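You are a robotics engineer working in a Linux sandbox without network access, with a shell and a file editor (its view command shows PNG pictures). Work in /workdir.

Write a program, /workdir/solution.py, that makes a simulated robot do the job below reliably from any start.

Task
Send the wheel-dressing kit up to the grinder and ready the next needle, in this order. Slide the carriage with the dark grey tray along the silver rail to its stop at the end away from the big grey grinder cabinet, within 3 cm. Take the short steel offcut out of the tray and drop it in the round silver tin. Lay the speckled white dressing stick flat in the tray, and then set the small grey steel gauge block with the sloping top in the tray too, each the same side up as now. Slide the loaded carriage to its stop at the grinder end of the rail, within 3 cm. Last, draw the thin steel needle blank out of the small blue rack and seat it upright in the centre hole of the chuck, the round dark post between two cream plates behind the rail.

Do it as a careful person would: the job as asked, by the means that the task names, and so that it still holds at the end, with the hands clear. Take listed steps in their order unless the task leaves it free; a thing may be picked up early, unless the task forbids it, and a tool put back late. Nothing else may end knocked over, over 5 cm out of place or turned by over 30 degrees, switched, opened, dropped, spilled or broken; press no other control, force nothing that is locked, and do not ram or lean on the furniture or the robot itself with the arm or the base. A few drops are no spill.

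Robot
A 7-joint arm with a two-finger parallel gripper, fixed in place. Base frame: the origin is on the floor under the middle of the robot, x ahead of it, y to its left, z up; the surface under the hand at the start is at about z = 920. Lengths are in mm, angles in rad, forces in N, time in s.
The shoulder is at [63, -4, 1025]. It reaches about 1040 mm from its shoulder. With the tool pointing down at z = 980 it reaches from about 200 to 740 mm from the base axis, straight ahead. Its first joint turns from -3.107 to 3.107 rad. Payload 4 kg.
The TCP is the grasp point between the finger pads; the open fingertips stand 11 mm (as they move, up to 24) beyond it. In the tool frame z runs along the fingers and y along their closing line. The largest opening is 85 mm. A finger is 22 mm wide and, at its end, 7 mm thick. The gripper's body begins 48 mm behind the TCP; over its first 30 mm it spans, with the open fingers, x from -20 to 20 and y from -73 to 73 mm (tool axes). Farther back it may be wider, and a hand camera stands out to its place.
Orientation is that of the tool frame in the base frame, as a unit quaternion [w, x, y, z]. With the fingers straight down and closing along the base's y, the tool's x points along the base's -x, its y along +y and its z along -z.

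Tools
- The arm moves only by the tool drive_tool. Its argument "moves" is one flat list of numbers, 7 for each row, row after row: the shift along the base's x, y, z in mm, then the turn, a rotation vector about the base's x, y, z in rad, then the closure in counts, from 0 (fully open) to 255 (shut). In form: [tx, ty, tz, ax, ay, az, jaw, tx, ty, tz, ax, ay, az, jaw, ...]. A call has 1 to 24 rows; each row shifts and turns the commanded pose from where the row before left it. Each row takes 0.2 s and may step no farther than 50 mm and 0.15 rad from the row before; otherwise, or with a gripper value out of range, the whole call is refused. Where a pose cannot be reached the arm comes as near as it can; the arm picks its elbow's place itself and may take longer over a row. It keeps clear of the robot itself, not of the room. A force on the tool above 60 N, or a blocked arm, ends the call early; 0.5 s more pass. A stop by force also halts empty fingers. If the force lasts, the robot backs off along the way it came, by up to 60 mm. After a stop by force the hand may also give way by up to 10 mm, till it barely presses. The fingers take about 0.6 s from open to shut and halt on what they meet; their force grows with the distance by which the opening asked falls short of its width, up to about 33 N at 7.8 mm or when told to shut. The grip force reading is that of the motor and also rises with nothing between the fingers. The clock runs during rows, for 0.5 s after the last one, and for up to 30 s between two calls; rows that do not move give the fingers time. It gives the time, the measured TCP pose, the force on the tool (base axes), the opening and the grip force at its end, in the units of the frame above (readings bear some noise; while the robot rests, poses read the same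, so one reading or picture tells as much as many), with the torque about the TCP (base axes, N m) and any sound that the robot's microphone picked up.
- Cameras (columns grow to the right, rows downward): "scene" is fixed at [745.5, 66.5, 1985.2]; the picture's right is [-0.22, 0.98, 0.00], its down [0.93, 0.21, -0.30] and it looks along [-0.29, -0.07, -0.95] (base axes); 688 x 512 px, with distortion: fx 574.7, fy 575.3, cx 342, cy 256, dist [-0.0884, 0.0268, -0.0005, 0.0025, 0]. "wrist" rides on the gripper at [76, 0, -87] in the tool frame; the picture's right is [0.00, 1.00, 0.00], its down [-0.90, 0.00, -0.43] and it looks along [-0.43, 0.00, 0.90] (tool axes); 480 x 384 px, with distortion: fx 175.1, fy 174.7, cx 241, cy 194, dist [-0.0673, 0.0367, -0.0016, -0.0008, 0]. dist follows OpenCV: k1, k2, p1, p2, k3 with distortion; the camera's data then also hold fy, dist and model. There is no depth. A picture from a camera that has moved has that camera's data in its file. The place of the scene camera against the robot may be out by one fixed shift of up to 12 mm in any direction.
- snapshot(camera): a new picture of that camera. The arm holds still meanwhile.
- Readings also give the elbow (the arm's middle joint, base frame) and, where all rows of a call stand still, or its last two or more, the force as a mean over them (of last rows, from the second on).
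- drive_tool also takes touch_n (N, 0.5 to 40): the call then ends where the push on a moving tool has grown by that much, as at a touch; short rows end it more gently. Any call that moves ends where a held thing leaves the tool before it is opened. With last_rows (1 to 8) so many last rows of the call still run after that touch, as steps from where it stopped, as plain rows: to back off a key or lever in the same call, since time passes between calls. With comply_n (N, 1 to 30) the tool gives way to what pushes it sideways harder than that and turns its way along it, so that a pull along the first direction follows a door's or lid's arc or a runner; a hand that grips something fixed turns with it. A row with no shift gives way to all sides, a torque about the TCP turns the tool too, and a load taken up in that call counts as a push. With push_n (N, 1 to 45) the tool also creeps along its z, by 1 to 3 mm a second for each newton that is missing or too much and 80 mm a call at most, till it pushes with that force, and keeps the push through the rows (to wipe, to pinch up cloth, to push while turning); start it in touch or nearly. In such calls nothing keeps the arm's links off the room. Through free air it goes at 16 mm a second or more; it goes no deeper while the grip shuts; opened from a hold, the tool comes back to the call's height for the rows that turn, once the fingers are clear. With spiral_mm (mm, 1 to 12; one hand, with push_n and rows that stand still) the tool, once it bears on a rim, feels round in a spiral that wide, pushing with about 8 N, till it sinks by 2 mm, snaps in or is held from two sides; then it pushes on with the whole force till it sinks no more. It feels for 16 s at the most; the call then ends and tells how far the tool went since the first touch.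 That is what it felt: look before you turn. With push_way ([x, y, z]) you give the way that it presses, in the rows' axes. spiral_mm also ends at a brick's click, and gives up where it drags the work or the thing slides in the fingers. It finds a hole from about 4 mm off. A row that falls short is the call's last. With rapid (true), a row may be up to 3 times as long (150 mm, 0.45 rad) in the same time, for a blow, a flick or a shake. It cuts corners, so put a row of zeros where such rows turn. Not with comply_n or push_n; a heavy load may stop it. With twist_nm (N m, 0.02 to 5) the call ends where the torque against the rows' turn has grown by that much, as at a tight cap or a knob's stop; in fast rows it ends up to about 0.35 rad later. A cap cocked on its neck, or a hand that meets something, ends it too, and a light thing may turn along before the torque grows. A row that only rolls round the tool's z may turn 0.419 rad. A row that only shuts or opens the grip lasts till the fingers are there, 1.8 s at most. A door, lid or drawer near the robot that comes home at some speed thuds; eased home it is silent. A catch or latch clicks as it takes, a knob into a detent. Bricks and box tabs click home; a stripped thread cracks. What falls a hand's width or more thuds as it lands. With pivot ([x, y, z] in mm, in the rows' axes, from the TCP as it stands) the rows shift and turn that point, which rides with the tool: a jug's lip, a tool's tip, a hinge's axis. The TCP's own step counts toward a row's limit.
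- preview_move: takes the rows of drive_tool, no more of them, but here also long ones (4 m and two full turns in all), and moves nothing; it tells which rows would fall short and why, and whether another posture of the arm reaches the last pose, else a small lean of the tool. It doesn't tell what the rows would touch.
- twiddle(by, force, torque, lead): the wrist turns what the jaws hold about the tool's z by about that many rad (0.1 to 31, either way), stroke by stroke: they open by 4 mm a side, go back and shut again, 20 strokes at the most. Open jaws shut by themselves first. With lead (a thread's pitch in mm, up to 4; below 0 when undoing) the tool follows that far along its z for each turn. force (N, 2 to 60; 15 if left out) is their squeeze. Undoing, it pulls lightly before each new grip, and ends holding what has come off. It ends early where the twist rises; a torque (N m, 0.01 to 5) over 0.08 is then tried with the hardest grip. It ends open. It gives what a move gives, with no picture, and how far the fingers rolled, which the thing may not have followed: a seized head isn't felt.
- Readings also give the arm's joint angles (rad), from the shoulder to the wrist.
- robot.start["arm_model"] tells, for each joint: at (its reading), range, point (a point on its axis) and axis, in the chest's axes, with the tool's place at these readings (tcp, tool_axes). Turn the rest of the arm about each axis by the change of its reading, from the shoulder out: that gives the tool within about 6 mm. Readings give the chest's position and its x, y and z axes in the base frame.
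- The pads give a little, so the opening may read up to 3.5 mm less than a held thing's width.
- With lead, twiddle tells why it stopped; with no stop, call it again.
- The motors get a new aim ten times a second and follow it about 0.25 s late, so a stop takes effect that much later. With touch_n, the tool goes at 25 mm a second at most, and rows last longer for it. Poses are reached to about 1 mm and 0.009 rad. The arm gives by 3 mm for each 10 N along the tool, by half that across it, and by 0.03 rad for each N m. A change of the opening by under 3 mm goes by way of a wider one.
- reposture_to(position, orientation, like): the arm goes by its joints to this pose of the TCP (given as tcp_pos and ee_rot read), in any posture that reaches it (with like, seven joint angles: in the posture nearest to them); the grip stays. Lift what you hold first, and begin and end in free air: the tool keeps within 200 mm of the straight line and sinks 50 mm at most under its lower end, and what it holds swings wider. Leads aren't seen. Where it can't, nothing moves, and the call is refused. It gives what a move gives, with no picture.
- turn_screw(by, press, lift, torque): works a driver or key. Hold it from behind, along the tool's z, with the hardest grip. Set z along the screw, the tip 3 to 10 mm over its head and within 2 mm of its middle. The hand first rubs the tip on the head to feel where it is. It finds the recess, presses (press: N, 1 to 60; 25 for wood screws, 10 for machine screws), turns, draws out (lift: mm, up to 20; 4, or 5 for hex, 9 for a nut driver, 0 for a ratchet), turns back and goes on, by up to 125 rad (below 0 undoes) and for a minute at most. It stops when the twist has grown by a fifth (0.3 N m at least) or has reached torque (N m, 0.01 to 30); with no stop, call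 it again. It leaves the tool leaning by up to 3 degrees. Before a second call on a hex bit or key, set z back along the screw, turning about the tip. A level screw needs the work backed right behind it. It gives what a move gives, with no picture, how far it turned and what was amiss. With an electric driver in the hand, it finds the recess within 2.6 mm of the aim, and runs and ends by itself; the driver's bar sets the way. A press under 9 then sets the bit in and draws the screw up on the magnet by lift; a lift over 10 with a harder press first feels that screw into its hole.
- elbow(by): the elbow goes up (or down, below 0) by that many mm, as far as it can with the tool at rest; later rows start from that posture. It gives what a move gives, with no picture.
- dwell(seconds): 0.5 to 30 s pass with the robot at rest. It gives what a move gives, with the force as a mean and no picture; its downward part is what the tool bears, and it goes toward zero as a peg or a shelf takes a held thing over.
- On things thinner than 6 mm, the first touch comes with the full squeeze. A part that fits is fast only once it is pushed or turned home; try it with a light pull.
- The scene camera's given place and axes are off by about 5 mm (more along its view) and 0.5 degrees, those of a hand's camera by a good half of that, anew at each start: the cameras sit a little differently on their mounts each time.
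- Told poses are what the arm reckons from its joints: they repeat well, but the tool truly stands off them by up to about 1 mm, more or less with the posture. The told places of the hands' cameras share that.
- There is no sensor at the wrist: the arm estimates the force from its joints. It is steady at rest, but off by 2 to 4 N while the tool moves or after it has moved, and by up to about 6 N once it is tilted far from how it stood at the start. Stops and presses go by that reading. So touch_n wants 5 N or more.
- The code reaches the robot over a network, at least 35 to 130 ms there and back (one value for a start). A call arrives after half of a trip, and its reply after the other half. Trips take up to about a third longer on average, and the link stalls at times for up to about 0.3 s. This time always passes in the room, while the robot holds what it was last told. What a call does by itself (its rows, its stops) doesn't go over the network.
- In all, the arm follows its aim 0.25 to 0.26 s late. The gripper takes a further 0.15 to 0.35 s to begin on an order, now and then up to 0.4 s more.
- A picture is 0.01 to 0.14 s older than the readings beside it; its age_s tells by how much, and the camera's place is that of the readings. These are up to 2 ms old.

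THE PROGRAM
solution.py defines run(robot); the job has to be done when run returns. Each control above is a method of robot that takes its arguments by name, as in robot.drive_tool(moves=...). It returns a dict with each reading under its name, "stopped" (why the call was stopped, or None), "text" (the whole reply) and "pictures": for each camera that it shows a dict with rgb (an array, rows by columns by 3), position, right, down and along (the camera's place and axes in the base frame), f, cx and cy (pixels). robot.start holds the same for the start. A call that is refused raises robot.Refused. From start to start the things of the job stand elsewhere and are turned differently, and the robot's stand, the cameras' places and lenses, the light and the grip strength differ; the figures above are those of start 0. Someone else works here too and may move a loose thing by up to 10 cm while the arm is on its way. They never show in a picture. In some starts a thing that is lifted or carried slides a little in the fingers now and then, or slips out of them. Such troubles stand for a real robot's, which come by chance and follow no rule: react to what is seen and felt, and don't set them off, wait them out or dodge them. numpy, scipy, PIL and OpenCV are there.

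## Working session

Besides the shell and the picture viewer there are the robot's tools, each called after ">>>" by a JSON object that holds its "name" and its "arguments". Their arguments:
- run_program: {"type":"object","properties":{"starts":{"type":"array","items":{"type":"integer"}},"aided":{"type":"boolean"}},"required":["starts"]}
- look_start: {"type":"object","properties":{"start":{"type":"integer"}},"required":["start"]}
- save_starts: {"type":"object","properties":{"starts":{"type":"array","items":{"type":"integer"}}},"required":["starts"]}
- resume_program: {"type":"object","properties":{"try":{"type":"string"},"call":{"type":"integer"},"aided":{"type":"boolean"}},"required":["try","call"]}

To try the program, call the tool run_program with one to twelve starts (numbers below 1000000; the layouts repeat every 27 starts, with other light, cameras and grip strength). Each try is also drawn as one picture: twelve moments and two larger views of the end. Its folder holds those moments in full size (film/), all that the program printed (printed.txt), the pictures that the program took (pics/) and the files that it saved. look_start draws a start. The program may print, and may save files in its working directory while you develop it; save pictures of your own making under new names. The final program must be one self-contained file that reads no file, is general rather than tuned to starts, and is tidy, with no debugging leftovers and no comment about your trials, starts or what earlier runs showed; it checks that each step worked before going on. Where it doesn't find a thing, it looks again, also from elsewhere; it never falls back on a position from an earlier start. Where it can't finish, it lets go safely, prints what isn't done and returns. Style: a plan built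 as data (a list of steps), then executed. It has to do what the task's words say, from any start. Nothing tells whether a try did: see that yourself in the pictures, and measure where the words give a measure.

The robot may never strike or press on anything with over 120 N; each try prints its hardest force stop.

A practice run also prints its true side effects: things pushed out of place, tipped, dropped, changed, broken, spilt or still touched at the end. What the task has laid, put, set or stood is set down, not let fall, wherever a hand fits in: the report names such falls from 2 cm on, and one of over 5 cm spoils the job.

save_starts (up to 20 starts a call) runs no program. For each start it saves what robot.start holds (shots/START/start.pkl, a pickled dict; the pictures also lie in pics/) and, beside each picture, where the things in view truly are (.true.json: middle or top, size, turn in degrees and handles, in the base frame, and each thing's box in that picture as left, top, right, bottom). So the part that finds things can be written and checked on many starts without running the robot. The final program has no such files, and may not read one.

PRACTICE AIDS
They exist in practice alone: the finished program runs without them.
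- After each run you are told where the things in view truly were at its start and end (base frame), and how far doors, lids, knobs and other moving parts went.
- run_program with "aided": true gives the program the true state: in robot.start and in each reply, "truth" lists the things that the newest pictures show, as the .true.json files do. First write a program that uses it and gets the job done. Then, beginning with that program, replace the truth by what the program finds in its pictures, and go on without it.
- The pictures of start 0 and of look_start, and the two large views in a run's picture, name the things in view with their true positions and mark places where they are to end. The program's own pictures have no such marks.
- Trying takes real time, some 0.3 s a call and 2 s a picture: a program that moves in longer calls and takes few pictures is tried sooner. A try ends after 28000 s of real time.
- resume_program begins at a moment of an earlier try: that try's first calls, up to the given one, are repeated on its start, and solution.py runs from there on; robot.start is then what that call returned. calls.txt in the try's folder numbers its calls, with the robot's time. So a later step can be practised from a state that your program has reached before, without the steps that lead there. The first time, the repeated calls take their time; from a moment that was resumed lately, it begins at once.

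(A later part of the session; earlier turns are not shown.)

```bash
cd /workdir && cat src/30_find.py
```

```text
# ---------------------------------------------------------------- finding things in a picture

def rail_samples(view, frame, xs, ys, image):
    """The image on a grid at the rail's height; NaN where it is not seen."""
    points = frame.to_base(lattice(xs, ys, [RAIL_TOP])).reshape(len(xs), len(ys), 3)
    return np.where(view.sees(points), view.sample(image, points), np.nan)


def find_rail(view):
    """A frame on the long bright band of the rail's width, or None."""
    tone, xs, ys = view.tone(1.0), np.arange(250.0, 1000, 3), np.arange(-900.0, 900, 15)
    best, most = None, 20
    for yaw in np.radians(np.arange(-40, 40.1, 1.0)):
        grid = rail_samples(view, Frame(np.zeros(3), yaw), xs, ys, tone)
        inside = np.min([np.roll(grid, k, 0) for k in (-9, 0, 9)], 0)
        outside = np.max([np.roll(grid, k, 0) for k in (-13, 15)], 0)
        votes = np.nansum(np.clip(inside - outside, 0, 1.2), 1)
        if votes.max() > most:
            best, most = Frame(heading(yaw) * xs[votes.argmax()], yaw), votes.max()
    return best


def refine_rail(views, rail):
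    """Fit the frame to the rail's far edge, as the hand's camera sees it."""
    xs, ys = RAIL_HALF + np.arange(-35, 35, 0.25), spread(RAIL_ENDS[0] + 40, RAIL_ENDS[1] - 40, 6)
    edge = []
    for view in views:
        grid = rail_samples(view, rail, xs, ys, cv2.GaussianBlur(view.grey, (0, 0), 0.7))
        fall = np.nan_to_num(grid[:-12] - grid[12:])
        good = (fall.max(0) > 35) & (abs(ys - rail.to_local(view.pos)[1]) < 200) & ~np.isnan(grid).any(0)
        edge += list(zip(xs[fall.argmax(0) + 6][good], ys[good]))
    if len(edge) < 30:
        return None
    x, y = np.array(edge).T
    offset, slope = least_squares(lambda line: line[0] + line[1] * y - x, [np.median(x), 0], loss="soft_l1").x
    if np.median(abs(offset + slope * y - x)) > 2:
        return None
    return Frame(rail.to_base([offset - RAIL_HALF, 0, 0]), rail.yaw - np.arctan(slope))


def find_chuck(view, rail):
    """The rail's frame, moved along to the middle of the two cream plates, or None."""
    tone, ys = view.tone(1.0), np.arange(-700, 700, 1.0)

    def shade(offsets, percent):
        local = lattice(CHUCK_X + np.linspace(-25, 25, 7), offsets, [PLATE_TOP])
        points = rail.to_base(local + ys[:, None, None] * [0, 1, 0])
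        return np.percentile(np.where(view.sees(points), view.sample(tone, points), np.nan), percent, axis=1)

    scores = []
    for middle in (-PLATE_Y, PLATE_Y):
        beside = np.fmin(shade([middle - 12], 50), shade([middle + 12], 50))
        scores.append(shade([middle - 4, middle, middle + 4], 15) - beside)
    scores = np.nan_to_num(np.min(scores, 0))
    if scores.max() < 0.6:
        return None
    return Frame(rail.to_base([0, ys[scores.argmax()], 0]), rail.yaw)


def find_tray(view, rail):
    """Where along the rail the tray's middle is, from the stretch of rail that it hides, or None."""
    ys = np.arange(RAIL_ENDS[0] + 5, RAIL_ENDS[1] - 5, 0.5)
    shade = np.percentile(rail_samples(view, rail, np.linspace(-24, 24, 13), ys, view.grey), 15, axis=0)
    eye = rail.to_local(view.pos)
    shade[abs(ys - eye[1]) > 1.3 * (eye[2] - RAIL_TOP)] = np.nan
    if np.isfinite(shade).sum() < 200:
        return None
    dim, bright = np.nanpercentile(shade, [10, 95])
    dark = np.nan_to_num(np.clip((0.6 * dim + 0.4 * bright - shade) / 20, -1, 1))
    total = np.cumsum(dark) * 0.5
    stretch = (eye[2] - RAIL_TOP) / (eye[2] - TRAY_RIM)
    low, high = ys - TRAY_OUTER[1], ys + TRAY_OUTER[1]
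    low = np.minimum(low, eye[1] + (low - eye[1]) * stretch)
    high = np.maximum(high, eye[1] + (high - eye[1]) * stretch)

    def darkness(start, end):
        return np.interp(end, ys, total) - np.interp(start, ys, total)

    ends = np.array([darkness(low, low + 12) - darkness(low - 12, low),
                     darkness(high - 12, high) - darkness(high, high + 12)])
    best = np.argmax(darkness(low, high) + ends.sum(0))
    if bright < 1.5 * dim or darkness(low, high)[best] < 50 or ends[:, best].max() < 14:
        return None
    return ys[best]


def find_bore(view, guess, reach):
    """The mouth of the chuck's centre hole, a dark spot amid three bright screws, or None."""
    radius = round(4.5 * view.focal[0] / np.linalg.norm(guess - view.pos)) + 1
    points = guess + lattice(spread(-reach, reach, 0.7), spread(-reach, reach, 0.7), [0])
    screws = np.array([heading(angle) * SCREW_RING for angle in np.arange(36) * np.pi / 18]).reshape(3, 12, 3)
    tone = view.tone(radius / 3)
    ring = view.sample(tone, points[:, None, None] + screws)
    shine = np.clip(ring - np.median(ring, (1, 2), keepdims=True), 0, 0.3).mean(1).max(1) / 0.3
    scores = view.sample(dark_spots(view.grey, radius, 0.8), points) * shine * view.sees(points)
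    if scores.max() < 0.2:
        return None
    pixel = spot_centre(cv2.GaussianBlur(view.grey, (0, 0), 0.6), view.project(points[scores.argmax()]), radius)
    return view.at_height(view.pos + view.ray(pixel), guess[2])


def outline(shape):
    """The four sides of a shape, each a list of (outward direction, points on it)."""
    if shape is TIN:
        angles = np.arange(32).reshape(4, 8) * np.pi / 16
        return [[(a, heading(a)[None] * shape.width / 2) for a in side] for side in angles]
    x, y = shape.length / 2, shape.width / 2
    along, across = spread(-0.9 * x, 0.9 * x, max(3, x / 7)), spread(-0.6 * y, 0.6 * y, y / 3)
    return [[(0, lattice([x], across, [0]))], [(np.pi, lattice([-x], across, [0]))],
            [(np.pi / 2, lattice(along, [y], [0]))], [(-np.pi / 2, lattice(along, [-y], [0]))]]


class EdgeMap:
    """A picture's edges, laid on level grids at the heights of a shape's top and foot."""

    def __init__(self, view, image, frame, zone, shape, step):
        self.step = step
        self.border = int(np.hypot(shape.length, shape.width) / 2 / step) + 2
        self.xs, self.ys = np.arange(*zone.xs, step), np.arange(*zone.ys, step)
        xs, ys = (axis[0] + step * np.arange(-self.border, len(axis) + self.border) for axis in (self.xs, self.ys))
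        eye = frame.to_local(view.pos)
        self.to_eye = np.float32(np.meshgrid(eye[0] - xs, eye[1] - ys, indexing="ij"))
        slopes = np.gradient(image)
        self.levels = []
        for z in (zone.floor + shape.face, zone.floor):
            points = frame.to_base(lattice(xs, ys, [z])).reshape(len(xs), len(ys), 3)
            uv = view.project(points)
            down, right = (pick_pixels(slope, uv) for slope in slopes)
            rise = right * np.array(np.gradient(uv[..., 0])) + down * np.array(np.gradient(uv[..., 1]))
            seen = view.sees(points)
            rise *= seen * np.hypot(down, right) / (np.hypot(*rise) + 1e-9)
            self.levels.append((np.float32(rise), np.float32(seen)))

    def falling(self, angle):
        """How clearly the picture darkens towards `angle`, 0 to 1, and where that can be seen."""
        c, s = float(np.cos(angle)), float(np.sin(angle))
        top, foot = (-(c * x + s * y) - abs(c * y - s * x) for (x, y), _ in self.levels)
        facing = c * self.to_eye[0] + s * self.to_eye[1] > 0
        fall = np.maximum(np.maximum(top, foot * facing), 0)
        return fall / (fall + 0.06), self.levels[0][1]

    def shifted(self, grid, offset):
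        i, j = self.border + np.round(offset[:2] / self.step).astype(int)
        return grid[i:i + len(self.xs), j:j + len(self.ys)]

    def match(self, shape, yaw, blind):
        """How well the outline fits at each place, 0 to 1; `blind` sides may be out of sight."""
        weakness, hidden, axes = 0, 0, turn(UP * yaw)
        for side in outline(shape):
            clear, seen, count = 0, 0, 0
            for angle, points in side:
                fall, visible = self.falling(angle + yaw)
                for offset in points @ axes.T:
                    clear = clear + self.shifted(fall, offset)
                    seen = seen + self.shifted(visible, offset)
                    count += 1
            shown = seen > 0.3 * count
            weakness = weakness + shown * (seen + 0.5) / (clear + 0.02 * count)
            hidden = hidden + ~shown
        return (hidden <= blind) * (4 - hidden) / np.maximum(weakness, 1)


def best_fit(view, image, rail, zone, shape, step, yaws, blind):
    edges = EdgeMap(view, image, rail, zone, shape, step)
    best = None
    for yaw in [0.0] if shape is TIN else yaws:
        scores = edges.match(shape, yaw, blind)
        i, j = np.unravel_index(scores.argmax(), scores.shape)
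        if best is None or scores[i, j] > best.score:
            best = Thing(shape, rail.to_base([edges.xs[i], edges.ys[j], zone.floor]), rail.yaw + yaw, scores[i, j])
    return best


def best_rod(view, image, rail, zone, shape, columns, step, yaws):
    """The best line of a rod's length that is darker or brighter than both its sides."""
    middle = rail.to_base([np.mean(zone.xs), np.mean(zone.ys), zone.floor + shape.width / 2])
    half = np.array([np.ptp(zone.xs), np.ptp(zone.ys)]) / 2
    xs, ys = (np.arange(-size, size, step) for size in half + shape.length / 2 + 15)
    points = middle + lattice(xs, ys, [0]).reshape(len(xs), len(ys), 3) @ rail.axes.T
    within = (abs(xs) < half[0])[:, None] & (abs(ys) < half[1])
    free = np.uint8(view.sees(points) & (rail.to_local(points)[..., 0] > BENCH_EDGE + 6))
    for column in columns:
        corners = column_corners(column, middle[2], min(column.top, view.pos[2] - 30), 4)
        shadow = ((view.at_height(corners, middle[2]) - middle) @ rail.axes[:, :2] - [xs[0], ys[0]]) / step
        cv2.fillConvexPoly(free, cv2.convexHull(np.int32(shadow[:, ::-1].round())), 0)
    flat = np.float32(np.dstack([view.sample(image, points), free, within]))

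    def moved(grid, along=0.0, across=0.0):
        return np.roll(grid, (round(along / step), round(across / step)), (0, 1))

    def mean_along(grid, length):
        return cv2.blur(grid, (1, round(length / step) | 1))

    best = None
    for yaw in yaws:
        axes = turn(UP * yaw)[:2, :2]
        reach = abs(axes.T) @ half + [shape.length / 2 + 15, 10]
        first = (-axes @ reach - [xs[0], ys[0]]) / step
        shade, seen, wanted = cv2.split(cv2.warpAffine(
            flat, np.c_[axes[::-1, ::-1], first[::-1]], tuple(np.int32(2 * reach[::-1] / step).tolist()),
            flags=cv2.INTER_LINEAR | cv2.WARP_INVERSE_MAP))
        shade, flank = mean_along(shade, 5), shape.width / 2 + 2.5
        left, right = moved(shade, 0, flank), moved(shade, 0, -flank)
        lines = [moved(shade, 0, k * (shape.width / 2 - 1)) for k in (-1, 0, 1)]
        contrast = np.sqrt(sum(np.maximum((line - left) * (line - right), 0) for line in lines) / 3)
        contrast = np.maximum(contrast - 0.025, 0) / (contrast + 0.06 + abs(left - right) / 2)
        quarters = mean_along(contrast * seen, shape.length / 4)
        quarters = [moved(quarters, k * shape.length / 8) for k in (-3, -1, 1, 3)]
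        beyond = cv2.dilate(mean_along(np.where(seen > 0.5, contrast, 0.25), 8), np.ones((1, round(9 / step) | 1)))
        beyond = np.maximum(*[moved(beyond, k * (shape.length / 2 + 7)) for k in (-1, 1)])
        scores = wanted * (np.minimum.reduce(quarters) / 2 + sum(quarters) / 8 - beyond * (shape is not NEEDLE_PART))
        peak = np.unravel_index(scores.argmax(), scores.shape)
        if best is None or scores[peak] > best.score:
            place = middle + rail.axes[:, :2] @ axes @ (np.array(peak) * step - reach)
            best = Thing(shape, at_level(place, zone.floor), rail.yaw + yaw, scores[peak])
    return best


def zone_around(rail, point, reach):
    x, y, z = rail.to_local(point)
    return Zone((x - reach, x + reach), (y - reach, y + reach), z)


def visible_part(view, rail, zone):
    """The part of the zone that the view shows from not too far aside, or None."""
    local = lattice(spread(*zone.xs, 10), spread(*zone.ys, 10), [zone.floor])
    way = rail.to_base(local) - view.pos
    local = local[view.sees(rail.to_base(local)) & (np.hypot(way[:, 0], way[:, 1]) < -1.3 * way[:, 2])]
    if len(local) == 0 or np.ptp(local[:, :2], axis=0).min() < 5:
        return None
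    return Zone(*zip(local.min(0)[:2], local.max(0)[:2]), zone.floor)


def blueness(view):
    smooth = cv2.GaussianBlur(view.rgb, (0, 0), 0.8)
    return np.clip(smooth[..., 2] - 1.35 * smooth[..., 0], 0, None) / 50


def looks_right(view, rail, thing):
    """The stick must be speckled white, and the block must not be a link of the dark cable chain."""
    x, y = thing.shape.length * 0.42, thing.shape.width * 0.28
    face = thing.to_base(lattice(spread(-x, x, 1), spread(-y, y, 1), [thing.shape.face]))
    shade = view.sample(view.grey, face[view.sees(face)])
    specks, dim, light = np.percentile(shade, [2, 25, 70]) if len(shade) else (0, 0, 0)
    if thing.shape is STICK:
        return light > 110 and dim > 0.72 * light and specks < 0.92 * light
    return thing.shape is not BLOCK or dim > 65 or rail.to_local(thing.origin)[0] < CHAIN_X - 14


def find_thing(view, rail, zone, shape, least, blind=0):
    """The best fitting thing of this shape in the zone, or None."""
    zone = visible_part(view, rail, zone)
    if zone is None:
        return None
    image = blueness(view) if shape is RACK else view.tone(0.8)
    step = min(1.5, shape.width / 6)
    twist = 3.5 * step / shape.length
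    rough = best_fit(view, image, rail, zone, shape, step, np.arange(0, np.pi, twist), blind)
    yaws = rough.yaw - rail.yaw + twist * np.linspace(-1, 1, 11)
    thing = best_fit(view, image, rail, zone_around(rail, rough.origin, 3), shape, 0.4, yaws, blind)
    return thing if thing.score > least and looks_right(view, rail, thing) else None


def find_rod(view, rail, zone, shape, columns, least):
    """The best fitting steel rod of this size that lies in the zone, outside the obstacles, or None."""
    zone = visible_part(view, rail, zone)
    if zone is None:
        return None
    image, twist = view.tone(0.6), 3.5 / shape.length
    rough = best_rod(view, image, rail, zone, shape, columns, 1.0, np.arange(0, np.pi, twist))
    yaws = rough.yaw - rail.yaw + twist * np.linspace(-1, 1, 11)
    rod = best_rod(view, image, rail, zone_around(rail, rough.origin, 4), shape, columns, 0.5, yaws)
    return rod if rod.score > least else None


def ridge(view, points, axis):
    """How much a needle through the points would differ in colour from both its sides, 0 to 1."""
    aside = np.cross(points - view.pos, axis)
    aside *= 3.6 / np.linalg.norm(aside, axis=-1, keepdims=True)
    smooth = np.log(cv2.GaussianBlur(view.rgb, (0, 0), 0.7) + 15)
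    middle, left, right = (np.stack([view.sample(smooth[..., c], points + k * aside) for c in range(3)], -1)
                           for k in (0, -1, 1))
    contrast = np.sqrt(np.maximum(((middle - left) * (middle - right)).mean(-1), 0))
    return view.sees(points) * contrast / (contrast + 0.25)


def find_upright(views, mouths):
    """The needle that stands in one of these holes: (hole, place at its mouth, way up, score)."""
    heights = np.arange(6.0, 79, 1.5)[:, None]
    leans = lattice(spread(-0.066, 0.066, 0.006), spread(-0.066, 0.066, 0.006), [0])
    best = None
    for mouth in mouths:
        starts = mouth + leans * RACK_DEPTH / 2
        points = starts[:, None] + heights * (leans + UP)[:, None]
        scores = np.mean([ridge(view, points, UP).mean(1) for view in views], 0)
        k = scores.argmax()
        if best is None or scores[k] > best[3]:
            best = mouth, starts[k], unit(leans[k] + UP), scores[k]
    return best


def best_needle(views, pairs):
    """The needle that fits the pictures best, on any of the lines through these pairs of points."""
    ways, steps = unit(pairs[:, 1:] - pairs[:, :1]), np.arange(-110.0, 111, 2)
    points = pairs.mean(1, keepdims=True) + steps[:, None] * ways
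    shown = np.array([ridge(view, points, ways) for view in views])
    total = np.cumsum((shown.mean(0) + shown.min(0)) / 2 * (points[..., 2] > BENCH - 6), 1)
    count, margin = NEEDLE.length // 2, 4
    first = np.arange(margin, len(steps) - count - margin)

    def mean(start, end):
        return (total[:, first + end] - total[:, first + start]) / (end - start)

    inside = np.array([mean(0, margin), mean(count - margin, count)])
    beyond = np.array([mean(-margin, 0), mean(count, count + margin)])
    scores = mean(0, count) + 0.2 * (inside - beyond).max(0) - 0.3 * beyond.max(0)
    line, start = np.unravel_index(scores.argmax(), scores.shape)
    return Rod(points[line, first[start] + 1:][:count].mean(0), ways[line, 0], scores[line, start])


def fit_needle(views, part):
    """The needle in space, given a part of it as the first picture shows it, laid on a level."""
    ends = part.to_base(np.outer([-0.5, 0.5], [part.shape.length, 0, 0]) + UP * NEEDLE.width / 2)
    heights = lattice(*[spread(BENCH - 2, BENCH + 90, 2)] * 2)
    rod = best_needle(views, views[0].at_height(ends, heights[..., None]))
    for step in (3, 3, 1.5, 1.5, 0.8, 0.4):
        aside = unit(np.cross(UP, rod.way))
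        moves = lattice(*[[0, -step, step]] * 4).reshape(-1, 2, 2) @ [aside, np.cross(rod.way, aside)]
        rod = best_needle(views, rod.middle + np.outer([-0.5, 0.5], rod.way) * NEEDLE.length + moves)
    return rod


def find_tip(view, rail, tip):
    """A point on the line of sight to the hanging needle's end, seen dark against the rail, or None."""
    sight = unit(tip - view.pos)
    aside = unit(np.cross(sight, UP))
    along = np.cross(aside, sight)
    ups, sides = np.arange(-25, 25, 0.1), np.arange(-9, 9, 0.2)
    points = tip + ups[:, None, None] * along + sides[:, None] * aside
    on_rail = abs(rail.to_local(view.at_height(points, RAIL_TOP))[..., 0]) < RAIL_HALF - 3
    ups, points = ups[on_rail.all(1)], points[on_rail.all(1)]
    if len(ups) < 60:
        return None
    shade = view.sample(cv2.GaussianBlur(view.grey, (0, 0), 0.6), points)
    dark = 1 - shade / np.median(shade, axis=1, keepdims=True)
    near = abs(sides - sides[dark[-30:].mean(0).argmax()]) < 2.5
    depth = dark[:, near].mean(1)
    end = np.argmin(np.cumsum(depth - depth[-30:].mean() / 2))
    if depth[-30:].mean() < 0.08 or not 15 < end < len(ups) - 30:
        return None
    end = np.argmin(np.cumsum(depth - depth[end + 15:end + 45].mean() / 2))
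    profile = dark[end + 10:end + 70].mean(0)
    weight = near * np.clip(profile / profile[near].max() - 0.25, 0, 0.4)
    rounding = NEEDLE.width / 2 * abs(sight[2]) * np.pi / 4
    return tip + (ups[end] + rounding) * along + (weight @ sides) / weight.sum() * aside
```

```bash
cd /workdir && cat src/40_arm.py src/50_job.py
```

```text
# ---------------------------------------------------------------- the arm

class Arm:
    """Moves, grip and pictures, on top of the robot's controls."""

    def __init__(self, robot):
        self.robot = robot
        self.reading = start = robot.start
        self.jaw = 0
        self.held = None
        self.lost_at = None
        self.mount = None
        joints = np.array(start["arm_model"]["point"], float)
        self.shoulder = np.array(start["chest position"]) + at_level(joints[0], joints[1][2])
        self.upper = np.linalg.norm(joints[3] - joints[1])
        self.fore = np.linalg.norm(joints[5] - joints[3])
        self.hand = np.linalg.norm(start["arm_model"]["tcp"] - joints[5])
        self.eye = self.rot.T @ (np.array(start["pictures"]["wrist"]["position"]) - self.pos)

    @property
    def pos(self):
        return np.array(self.reading["tcp_pos"], float)

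    @property
    def rot(self):
        return Rotation.from_quat(np.roll(self.reading["ee_rot"], -1)).as_matrix()

    @property
    def width(self):
        return float(self.reading["width"])

    def bearing(self, pos):
        return np.arctan2(pos[1] - self.shoulder[1], pos[0] - self.shoulder[0])

    def posture(self, pos, rot):
        """The joint angles that give this pose with the elbow up, or None if it is too far or near."""
        wrist = pos - self.hand * rot[:, 2] - self.shoulder
        out = np.hypot(wrist[0], wrist[1])
        cosine = (wrist @ wrist - self.upper ** 2 - self.fore ** 2) / (2 * self.upper * self.fore)
        if abs(cosine) > 1 or out < 90:
            return None
        bend = np.arccos(cosine)
        lift = np.arctan2(out, wrist[2]) - np.arctan2(self.fore * np.sin(bend), self.upper + self.fore * cosine)
        swivel = np.arctan2(wrist[1], wrist[0])
        side = heading(swivel + np.pi / 2)
        forearm = turn(side * (lift + bend)) @ UP
        hinge = unit(np.cross(forearm, rot[:, 2]))
        twist = np.arctan2(np.cross(hinge, side) @ forearm, hinge @ side)
        roll = np.arctan2(rot[:, 0] @ hinge, -rot[:, 1] @ hinge)
        return np.array([swivel, lift, 0.0, bend, twist, np.arccos(forearm @ rot[:, 2]), roll])

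    def reaches(self, pos, rot):
        q = self.posture(pos, rot)
        return q is not None and 0.3 < q[3] < 2.45 and q[5] < 1.97 and abs(q[6]) < 2.85

    def leaned(self, pos, rot):
        """`rot`, with the fingers swung outwards as far as it takes to reach `pos`."""
        axis = heading(self.bearing(pos) - np.pi / 2)
        for lean in np.arange(0, 0.9, 0.04):
            if self.reaches(pos, turn(axis * lean) @ rot):
                return turn(axis * lean) @ rot
        return rot

    def attitude(self, pos, rot):
        """The tool's lean (two numbers) and roll, as seen along the arm."""
        local = turn(-UP * self.bearing(pos)) @ rot @ tool_rot(0).T
        lean = np.cross(UP, local[:, 2]) / np.sinc(np.arccos(min(local[2, 2], 1.0)) / np.pi)
        rest = turn(-lean) @ local
        return np.array([lean[0], lean[1], np.arctan2(rest[1, 0], rest[0, 0])])

    def line(self, start, end, step=40.0):
        """Poses a row apart on a straight line; the wrist rolls the way that its joint allows."""
        first, last = self.attitude(*start), self.attitude(*end)
        count = max(1, int(np.ceil(np.linalg.norm(end[0] - start[0]) / step)))
        while True:
            poses = []
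            for part in np.linspace(0, 1, count + 1):
                pos = start[0] + part * (end[0] - start[0])
                lean_x, lean_y, roll = first + part * (last - first)
                poses.append((pos, turn(UP * self.bearing(pos)) @ turn([lean_x, lean_y, 0]) @ tool_rot(roll)))
            if all(np.linalg.norm(rotvec(b[1] @ a[1].T)) < 0.145 for a, b in zip(poses, poses[1:])):
                return poses
            count += 1 + count // 8

    def path(self, waypoints, step):
        return [pose for start, end in zip(waypoints, waypoints[1:]) for pose in self.line(start, end, step)]

    def drive(self, steps, **options):
        """Run rows (shift and turn); True if something stopped them."""
        for first in range(0, len(steps), 24):
            moves = [float(value) for step in steps[first:first + 24] for value in (*step, self.jaw)]
            self.reading = self.robot.drive_tool(moves=moves, **options)
            self.check_hold()
            if self.reading["stopped"]:
                return True
        return False

    def check_hold(self):
        if self.held and self.width < self.held.width * 0.72:
            name, self.held, self.lost_at = self.held.shape.name, None, self.pos
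            raise Setback(f"the {name} slipped out of the fingers")

    def follow(self, *waypoints, step=40.0):
        """Go through the poses on straight lines."""
        steps, start = [], (self.pos, self.rot)
        for end in waypoints:
            poses = self.line(start, end, step)
            steps += [np.r_[b[0] - a[0], rotvec(b[1] @ a[1].T)] for a, b in zip(poses, poses[1:])]
            steps.append(np.zeros(6))
            start = end
        if self.drive(steps) or np.linalg.norm(self.pos - start[0]) > 8:
            raise Setback("the arm did not get where it was sent")

    def shift(self, delta, step=25.0, touch=None):
        """Move without turning; with `touch`, end at a touch. True if it ended early."""
        count = max(1, int(np.ceil(np.linalg.norm(delta) / step)))
        options = {"touch_n": touch} if touch else {}
        return self.drive([np.r_[np.asarray(delta) / count, 0, 0, 0]] * count, **options)

    def lower(self, z, step=5.0, touch=8.0):
        """Go down to the height z; True if something is in the way, felt twice."""
        while self.shift(UP * (z - self.pos[2]), step, touch) and self.pos[2] > z + 1.5:
            height = self.pos[2]
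            self.shift(UP * max(z - height, -6.0), 1.0, touch)
            if height - self.pos[2] < 2:
                break
        return self.pos[2] > z + 1.5

    def open_to(self, width):
        self.held = None
        self.jaw = round(float(np.interp(width, [0, 1, 18, 42, 64.8, WIDE_OPEN], [255, 248, 200, 130, 60, 0])))
        if abs(self.width - width) > 1:
            self.drive([np.zeros(6)] * 3)

    def shut(self):
        self.jaw = 255
        self.drive([np.zeros(6)] * 4)

    def unwind(self, pos, rot):
        """Go by the joints to this pose, with the elbow up."""
        self.reading = self.robot.reposture_to(
            position=pos.tolist(), orientation=np.roll(Rotation.from_matrix(rot).as_quat(), 1).tolist(),
            like=self.posture(pos, rot).tolist())

    def raise_elbow(self):
        wrist = self.pos - self.hand * self.rot[:, 2]
        aside = (np.array(self.reading["elbow"]) - self.shoulder) @ heading(self.bearing(wrist) + np.pi / 2)
        if abs(aside) > 75:
            self.reading = self.robot.elbow(by=100)
            self.check_hold()

    def calibrate(self):
        for opening in KNUCKLE_HOLES:
            if self.mount is None:
                self.open_to(opening)
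                self.mount = calibrate_mount(self.hand_view(), self.pos, self.rot, opening)
        self.open_to(WIDE_OPEN)

    def scene_view(self):
        return View(self.robot.snapshot(camera="scene")["pictures"]["scene"])

    def hand_view(self):
        """A picture from the hand, with the gripper masked out."""
        view = View(self.robot.snapshot(camera="wrist")["pictures"]["wrist"], self.mount)
        for box in hand_boxes(self.width)[0]:
            view.hide(self.pos + lattice(*[spread(*span, 15) for span in box]) @ self.rot.T)
        return view


# ---------------------------------------------------------------- looking, moving and gripping

BENCH_ZONE = Zone((BENCH_EDGE - 7, -55), (-640, 520), BENCH)
RAIL_ZONE = Zone((-45, 35), RAIL_ENDS, RAIL_TOP)
CARDS_ZONE = Zone((-290, -90), (370, 580), BENCH)
STATIONS = (-270, 90, 380)
HOVER = 45.0
RELEASE = 7.0
NEEDLE_PITCH = 0.45
NEEDLE_OPENING = 18.0
NUDGES = ((0, 0), (0, 0), (1.5, 0), (0, 0), (-1.5, 0), (0, 1.3), (0, -1.3), (3, 0), (-3, 0))

# A thing in the hand: the gripped width, and the tool's pose in the thing's frame.
Hold = namedtuple("Hold", "shape width pos rot")
Grasp = namedtuple("Grasp", "pos rot opening hold")


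class Job:
    """What is known of the bench, and the skills that the steps are made of."""

    def __init__(self, robot):
        self.arm = Arm(robot)
        self.rail = None
        self.scene_rail = None
        self.tray = None
        self.things = {}
        self.taken = {}
        self.bore = None
        self.tip = None
        self.grip = None

    # -- obstacles and travel

    def tray_frame(self):
        return Frame(self.rail.to_base([TRAY_X, self.tray, TRAY_FLOOR]), self.rail.yaw)

    def tray_zone(self):
        x, y = TRAY_INNER
        return Zone((TRAY_X - x, TRAY_X + x), (self.tray - y, self.tray + y), TRAY_FLOOR)

    def tray_walls(self):
        (x, y), (far_x, far_y), frame = TRAY_INNER, TRAY_OUTER, self.tray_frame()
        return [Column(frame, xs, ys, TRAY_RIM) for side in (-1, 1) for xs, ys in
                (((side * x, side * far_x), (-far_y, far_y)), ((-far_x, far_x), (side * y, side * far_y)))]

    def move_tray(self, place):
        """Note the tray's new place; its load rides along."""
        for thing in self.things.values():
            if thing.origin[2] > TRAY_FLOOR - 1:
                thing.origin = thing.origin + self.rail.axes[:, 1] * (place - self.tray)
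        self.tray = place

    def machine(self):
        columns = [Column(self.rail, *part) for part in (
            ((CHAIN_X, -31), (-450, 330), BENCH + 27),  # cable chain
            ((-33, 33), RAIL_ENDS, RAIL_TOP),           # rail
            ((-42, 42), (310, 460), BENCH + 62),        # end block and motor
            ((53, 138), (-66, 66), PLATE_TOP),          # chuck and plates
            ((56, 200), (90, 330), BENCH + 110),        # index wheel
            ((58, 185), (-285, -95), BENCH + 290),      # stack of pallets
            ((0, 400), (455, 900), BENCH + 400),        # housing
            ((-400, 400), (-1200, -680), BENCH + 900))]  # grinder
        if self.tray is not None:
            x, y = TRAY_OUTER
            columns += self.tray_walls() + [Column(self.tray_frame(), (-x, x), (-y, y), TRAY_FLOOR)]
        return columns

    def obstacles(self, floor=BENCH, without=None):
        """Everything that stands higher than `floor`."""
        columns = self.machine() + [thing.column() for thing in self.things.values() if thing.shape is not without]
        if RACK in self.things and NEEDLE not in self.taken:
            top = BENCH + RACK.height + NEEDLE.length - RACK_DEPTH
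            columns.append(Column(self.things[RACK], (RACK_HOLES[0], RACK_HOLES[-1]), (0, 0), top, 6))
        return [column for column in columns if column.top > floor + 1]

    def room(self, poses, enough):
        """How far the hand and its load keep from everything on the way through the poses, up to `enough`."""
        arm, hold, columns = self.arm, self.arm.held, self.obstacles()
        body = hand_points(arm.width)
        if hold:
            body = np.vstack([body, (Thing(hold.shape, np.zeros(3), 0).points() - hold.pos) @ hold.rot])
        return min(clearance(pos + body @ rot.T, columns, enough) for pos, rot in arm.path(poses, 18))

    def clear_way(self, poses, margin):
        return all(self.arm.reaches(*pose) for pose in self.arm.path(poses, 18)) and self.room(poses, margin) >= margin

    def travel(self, pos, rot, height=TRAVEL_Z):
        """Go to a pose: straight if that is short and clear, else up, across and down, around tall things."""
        arm = self.arm
        step = 25.0 if arm.held else 40.0
        if np.linalg.norm((pos - arm.pos)[:2]) < 130 and self.clear_way([(arm.pos, arm.rot), (pos, rot)], 14):
            return arm.follow((pos, rot), step=step)

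        def raised(place, attitude, farthest=np.inf):
            x, y, z = self.rail.to_local(place)
            place = self.rail.to_base([min(x, farthest), y, max(z, height)])
            return place, arm.leaned(place, attitude)

        up, over = raised(arm.pos, arm.rot), raised(pos, rot)
        leave, enter = raised(arm.pos, arm.rot, -110), raised(pos, rot, -110)
        ways = [up, over], [up, enter, over], [up, leave, over], [up, leave, enter, over]
        way = max(ways, key=lambda poses: self.room(poses, 30) - len(poses))
        arm.follow(*(way if arm.pos[2] < height - 3 else way[1:]), step=step)
        arm.raise_elbow()
        if pos[2] < height or np.linalg.norm(pos - arm.pos) > 3:
            arm.follow((pos, rot), step=step)

    def carry(self, pos, rot):
        """Bring the held thing over a place, as low as the way allows and squarely across the tray's side."""
        arm, rail = self.arm, self.rail
        ends = [(arm.pos, arm.rot), (pos, rot)]
        outer, inner = sorted(ends, key=lambda pose: rail.to_local(pose[0])[0])
        ways = [ends]
        if rail.to_local(outer[0])[0] < -60 < rail.to_local(inner[0])[0]:
            gates = [rail.to_base([-105, rail.to_local(inner[0])[1] + y, 0]) for y in (0, 60, -60, 120)]
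            ways = [[ends[0], (gate, inner[1]), ends[1]] for gate in gates] + ways
        for z in spread(TRAY_RIM + 19 + arm.held.pos[2], TRAVEL_Z, 12):
            for way in ways:
                poses = [(at_level(p, z), r) for p, r in way]
                if RACK in self.things and self.clear_way(poses, 14):
                    return arm.follow(*poses, step=25)
        self.travel(at_level(pos, TRAY_RIM + 19 + arm.held.pos[2]), rot)

    def back_off(self):
        """After a setback: loosen an idle grip and rise."""
        arm = self.arm
        if not arm.held and arm.jaw == 255:
            arm.open_to(arm.width + 10)
        if arm.pos[2] < TRAVEL_Z - HOVER:
            arm.shift(UP * HOVER)

    def put_back(self):
        """Return the held thing to where it was taken."""
        arm = self.arm
        pos, rot = self.taken[arm.held.shape]
        self.travel(pos + UP * HOVER, rot)
        arm.lower(pos[2], 2.0)
        arm.open_to(arm.width + RELEASE)
        arm.shift(UP * 2 * HOVER, 15)

    # -- looking

    def corrected(self, view):
        """The fixed camera's picture, its place corrected by what the hand's camera saw of the rail."""
        view.pos = self.rail.to_base(self.scene_rail.to_local(view.pos))
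        view.axes = self.rail.axes @ self.scene_rail.axes.T @ view.axes
        return view

    def look_down(self, point, z=TRAVEL_Z, rot=None):
        """Bring the hand's camera over a point and take a picture."""
        arm = self.arm
        if rot is None:
            roll = np.clip(arm.attitude(arm.pos, arm.rot)[2], -1.2, 1.2)
            rot = tool_rot(arm.bearing(point) + roll, -0.06)
        for _ in range(3):
            pos = at_level(point - rot @ arm.eye, z)
            rot = arm.leaned(pos, rot)
        if z < TRAVEL_Z and clearance(pos + hand_points(arm.width) @ rot.T, self.obstacles()) < 16:
            return self.look_down(point, z + 15, rot)
        self.travel(pos, rot)
        return arm.hand_view()

    def station_view(self, y):
        return self.look_down(self.rail.to_base([-130, y, 0]), BENCH + 245, tool_rot(self.rail.yaw + np.pi / 2, 0.2))

    def chuck_views(self):
        for x, y in ((10, 90), (-50, 50), (35, 130)):
            yield self.look_down(self.rail.to_base([x, y, 0]), BENCH + 240, tool_rot(self.rail.yaw + 2.0, 0.2))

    def find(self, view, zone, shape, doubt=0.0, blind=0):
        if shape is OFFCUT:
            return find_rod(view, self.rail, zone, shape, self.obstacles(zone.floor, shape), 0.38 - 0.4 * doubt)
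        return find_thing(view, self.rail, zone, shape, 0.6 - doubt, blind)

    def still_there(self, view, thing, blind=1):
        seen = self.find(view, zone_around(self.rail, thing.origin, 12), thing.shape, 0.24, blind)
        return seen is not None and thing.agrees(seen)

    def spot(self, view):
        """The things that a picture shows on the bench."""
        found = {}
        for shape in (RACK, TIN, STICK, BLOCK, CARDS):
            if shape not in self.taken:
                thing = self.find(view, CARDS_ZONE if shape is CARDS else BENCH_ZONE, shape)
                if thing:
                    found[shape] = thing
                    view.hide(thing.points(30, 1))
        return found

    def search(self, view, shape, doubt=0.0):
        """Look for a thing on the bench, in the tray and on the rail; note what else is on the bench."""
        found = self.spot(view)
        if view.pos[2] < BENCH + 450:
            self.things.update(found)
        if shape in found:
            return found[shape]
        for other in self.things.values():
            if other.shape is not shape and other.shape in self.taken:
                view.hide(other.points(30, 1))
        zones = [self.tray_zone() if shape is OFFCUT else BENCH_ZONE]
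        if shape in self.taken:
            zones = [self.tray_zone(), BENCH_ZONE, RAIL_ZONE]
        things = [self.find(view, zone, shape, doubt) for zone in zones]
        return max(filter(None, things), key=lambda thing: thing.score, default=None)

    def sweep(self):
        """Pictures along the whole bench, outwards from where something was lost, or from the hand."""
        arm, rail = self.arm, self.rail
        here = rail.to_local(arm.pos if arm.lost_at is None else arm.lost_at)[1]
        for x, ys in ((-130, range(-420, 421, 140)), (-60, range(-350, 351, 140))):
            for y in sorted(ys, key=lambda y: abs(y - here - 30)):
                yield self.look_down(rail.to_base([x, y, 0]), rot=tool_rot(rail.yaw + np.pi / 2, 0.05))

    def guesses(self, shape):
        """Places where a thing may be, the likeliest first."""
        if shape in self.things:
            yield self.things[shape].origin
        overview = [] if shape is OFFCUT else [self.corrected(self.arm.scene_view())]
        for view in chain(overview, self.sweep()):
            thing = self.search(view, shape, 0.1)
            if thing:
                yield thing.origin

    def locate(self, shape):
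        """Find a thing and measure it from straight above."""
        for guess in self.guesses(shape):
            for aside in ([0, 0, 0], [-45, 25, 0], [35, -35, 0], [0, 0, 0]):
                view = self.look_down(guess + aside, BENCH + 130 if shape is OFFCUT else TRAVEL_Z)
                thing = self.search(view, shape)
                if thing:
                    self.things[shape], guess = thing, thing.origin
                    if np.linalg.norm((guess - view.pos)[:2]) < 70:
                        return thing
        self.things.pop(shape, None)
        raise Setback(f"the {shape.name} is nowhere to be seen")

    def locate_tray(self, way):
        """Measure where the tray is, from above the end that is pushed to send it that way."""
        rot = tool_rot(self.rail.yaw + way * np.pi / 2)
        for x in (-45, -15, -75):
            view = self.look_down(self.rail.to_base([x, self.tray - way * 80, 0]), rot=rot)
            expected, seen = self.tray, find_tray(view, self.rail)
            if seen is not None and abs(seen - expected) < 30:
                return self.move_tray(seen)
            if seen is None:
                seen = find_tray(self.corrected(self.arm.scene_view()), self.rail)
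            if seen is not None:
                self.move_tray(seen)
        raise Setback("the tray cannot be made out")

    # -- gripping and setting down

    def grasp_options(self, thing):
        """Ways to take a thing, as (cost, yaw, gripped width, offset, pitch, cant, opening)."""
        shape = thing.shape
        ways = [(0, shape.width, shape.length)] + [(np.pi / 2, shape.length, shape.width)] * (shape.length < 65)
        parts, pitches, cants = np.linspace(-0.24, 0.24, 7), np.linspace(-0.6, 0.6, 9), np.linspace(-0.24, 0.24, 5)
        for (yaw, width, length), flip, part, pitch, cant, spare in product(
                ways, (0, np.pi), parts, pitches, [0] if shape is OFFCUT else cants, (18, 10)):
            roll = wrap(thing.yaw + yaw + flip - self.arm.bearing(thing.origin))
            cost = 3 * yaw + 12 * abs(part) + 5 * abs(pitch) + 30 * abs(cant) + (18 - spare) / 5 + 0.2 * abs(roll)
            yield cost, yaw + flip, width, part * length, pitch, cant, width + spare

    def plan_grasp(self, thing):
        """The plainest grasp that the arm reaches and that keeps the hand clear of the rest."""
        others = nearby(thing.origin, self.obstacles(thing.origin[2], thing.shape))
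        best, lowest = None, np.inf
        for cost, yaw, width, offset, pitch, cant, opening in sorted(self.grasp_options(thing)):
            if cost >= lowest:
                break
            rot, tip = tool_rot(yaw, pitch, cant), finger_reach(width)
            rise = 2.5 + FINGER_HALF * abs(np.sin(pitch)) + (opening / 2 + FINGER_THICK) * abs(np.sin(cant))
            pad = heading(yaw) * offset + UP * (rise - 7 * rot[2, 2])
            pos, rot = thing.to_base(pad - (tip - 7) * rot[:, 2]), thing.axes @ rot
            if not (self.arm.reaches(pos, rot) and self.arm.reaches(pos + UP * HOVER, rot)):
                continue
            hand = pos + hand_points(opening) @ rot.T
            gap = clearance(hand, others, 14)
            cost += (14 - gap) ** 2 / 8
            if gap > 1 and cost < lowest and clearance(hand, [thing.column()], 2) > 1:
                level = tool_rot(yaw, pitch)
                hold = Hold(thing.shape, width, pad - (tip - 7) * level[:, 2], level)
                best, lowest = Grasp(pos, rot, opening, hold), cost
        if best is None:
            raise Setback(f"the hand does not fit around the {thing.shape.name}")
        return best

    def pick(self, shape):
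        """Find a thing, look once more from just above it, and take it."""
        arm, thing, before = self.arm, self.locate(shape), None
        for _ in range(4):
            grasp = self.plan_grasp(thing)
            arm.open_to(grasp.opening)
            self.travel(grasp.pos + UP * HOVER, grasp.rot)
            if self.still_there(arm.hand_view(), thing) or (before and thing.agrees(before)):
                break
            before, thing = thing, self.locate(shape)
        else:
            raise Setback(f"the {shape.name} does not stay put")
        if shape is OFFCUT:
            growth = (finger_reach(grasp.hold.width) - finger_reach(grasp.opening)) * -grasp.rot[2, 2]
            contact = grasp.pos[2] - 2.5 - growth
            arm.lower(contact + 8) or arm.lower(contact - 8, 1.0, 6)
            if abs(arm.pos[2] - contact) > 3.5:
                raise Setback(f"the fingers did not come down beside the {shape.name}")
            arm.shift(UP * (max(growth, 0) + 0.6))
        elif arm.lower(grasp.pos[2]) and arm.pos[2] > grasp.pos[2] + 4:
            raise Setback(f"the fingers met something beside the {shape.name}")
        self.close_on(grasp.hold)
        arm.shift(UP * 20, 10)

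    def close_on(self, hold):
        self.arm.shut()
        if not max(hold.width - 5, 0.4) < self.arm.width < hold.width + 3:
            raise Setback(f"the fingers did not close on the {hold.shape.name}")
        self.arm.held = hold._replace(width=self.arm.width)
        self.things.pop(hold.shape, None)
        self.taken[hold.shape] = self.arm.pos, self.arm.rot

    def plan_place(self, wish):
        """A place in the tray for the held thing, near `wish`, with room for it and for the hand."""
        hold, tray = self.arm.held, self.tray_frame()
        others = nearby(tray.origin, self.obstacles(TRAY_FLOOR))
        hand = hand_points(hold.width + RELEASE)
        spots = product(np.arange(-27, 28, 3), np.arange(-90, 91, 6), np.arange(4) * np.pi / 2)
        best, lowest = None, np.inf
        for cost, x, y, yaw in sorted((np.hypot(x - wish[0], y - wish[1]) / 20, x, y, yaw) for x, y, yaw in spots):
            if cost >= lowest:
                break
            thing = Thing(hold.shape, tray.to_base([x, y, 0]), tray.yaw + yaw)
            pos, rot = thing.to_base(hold.pos), thing.axes @ hold.rot
            room = min(self.margin_in_tray(thing), clearance(thing.points(), others, 14))
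            cost += (14 - room) ** 2 / 10 + 0.1 * np.linalg.norm(
                self.arm.attitude(pos, rot) - self.arm.attitude(self.arm.pos, self.arm.rot))
            if room < 3 or cost >= lowest or not all(self.arm.reaches(pos + UP * z, rot) for z in (0, HOVER)):
                continue
            gap = clearance(pos + hand @ rot.T, others, 8)
            cost += (8 - gap) ** 2 / 8
            if gap > 1 and cost < lowest:
                best, lowest = thing, cost
        if best is None:
            raise Setback(f"there is no room in the tray for the {hold.shape.name}")
        return best

    def margin_in_tray(self, thing):
        return (TRAY_INNER - abs(self.tray_frame().to_local(thing.points())[:, :2])).min()

    def set_down(self, thing):
        """Lower the held thing until it bears at that place, and let go."""
        arm, hold = self.arm, self.arm.held
        pos, rot = thing.to_base(hold.pos), thing.axes @ hold.rot
        self.carry(pos, rot)
        arm.lower(pos[2] + 10) or arm.lower(pos[2] - 6, 1.5, 7)
        self.things[thing.shape] = thing
        arm.open_to(arm.width + RELEASE)
        arm.shift(UP * HOVER, 15)
```

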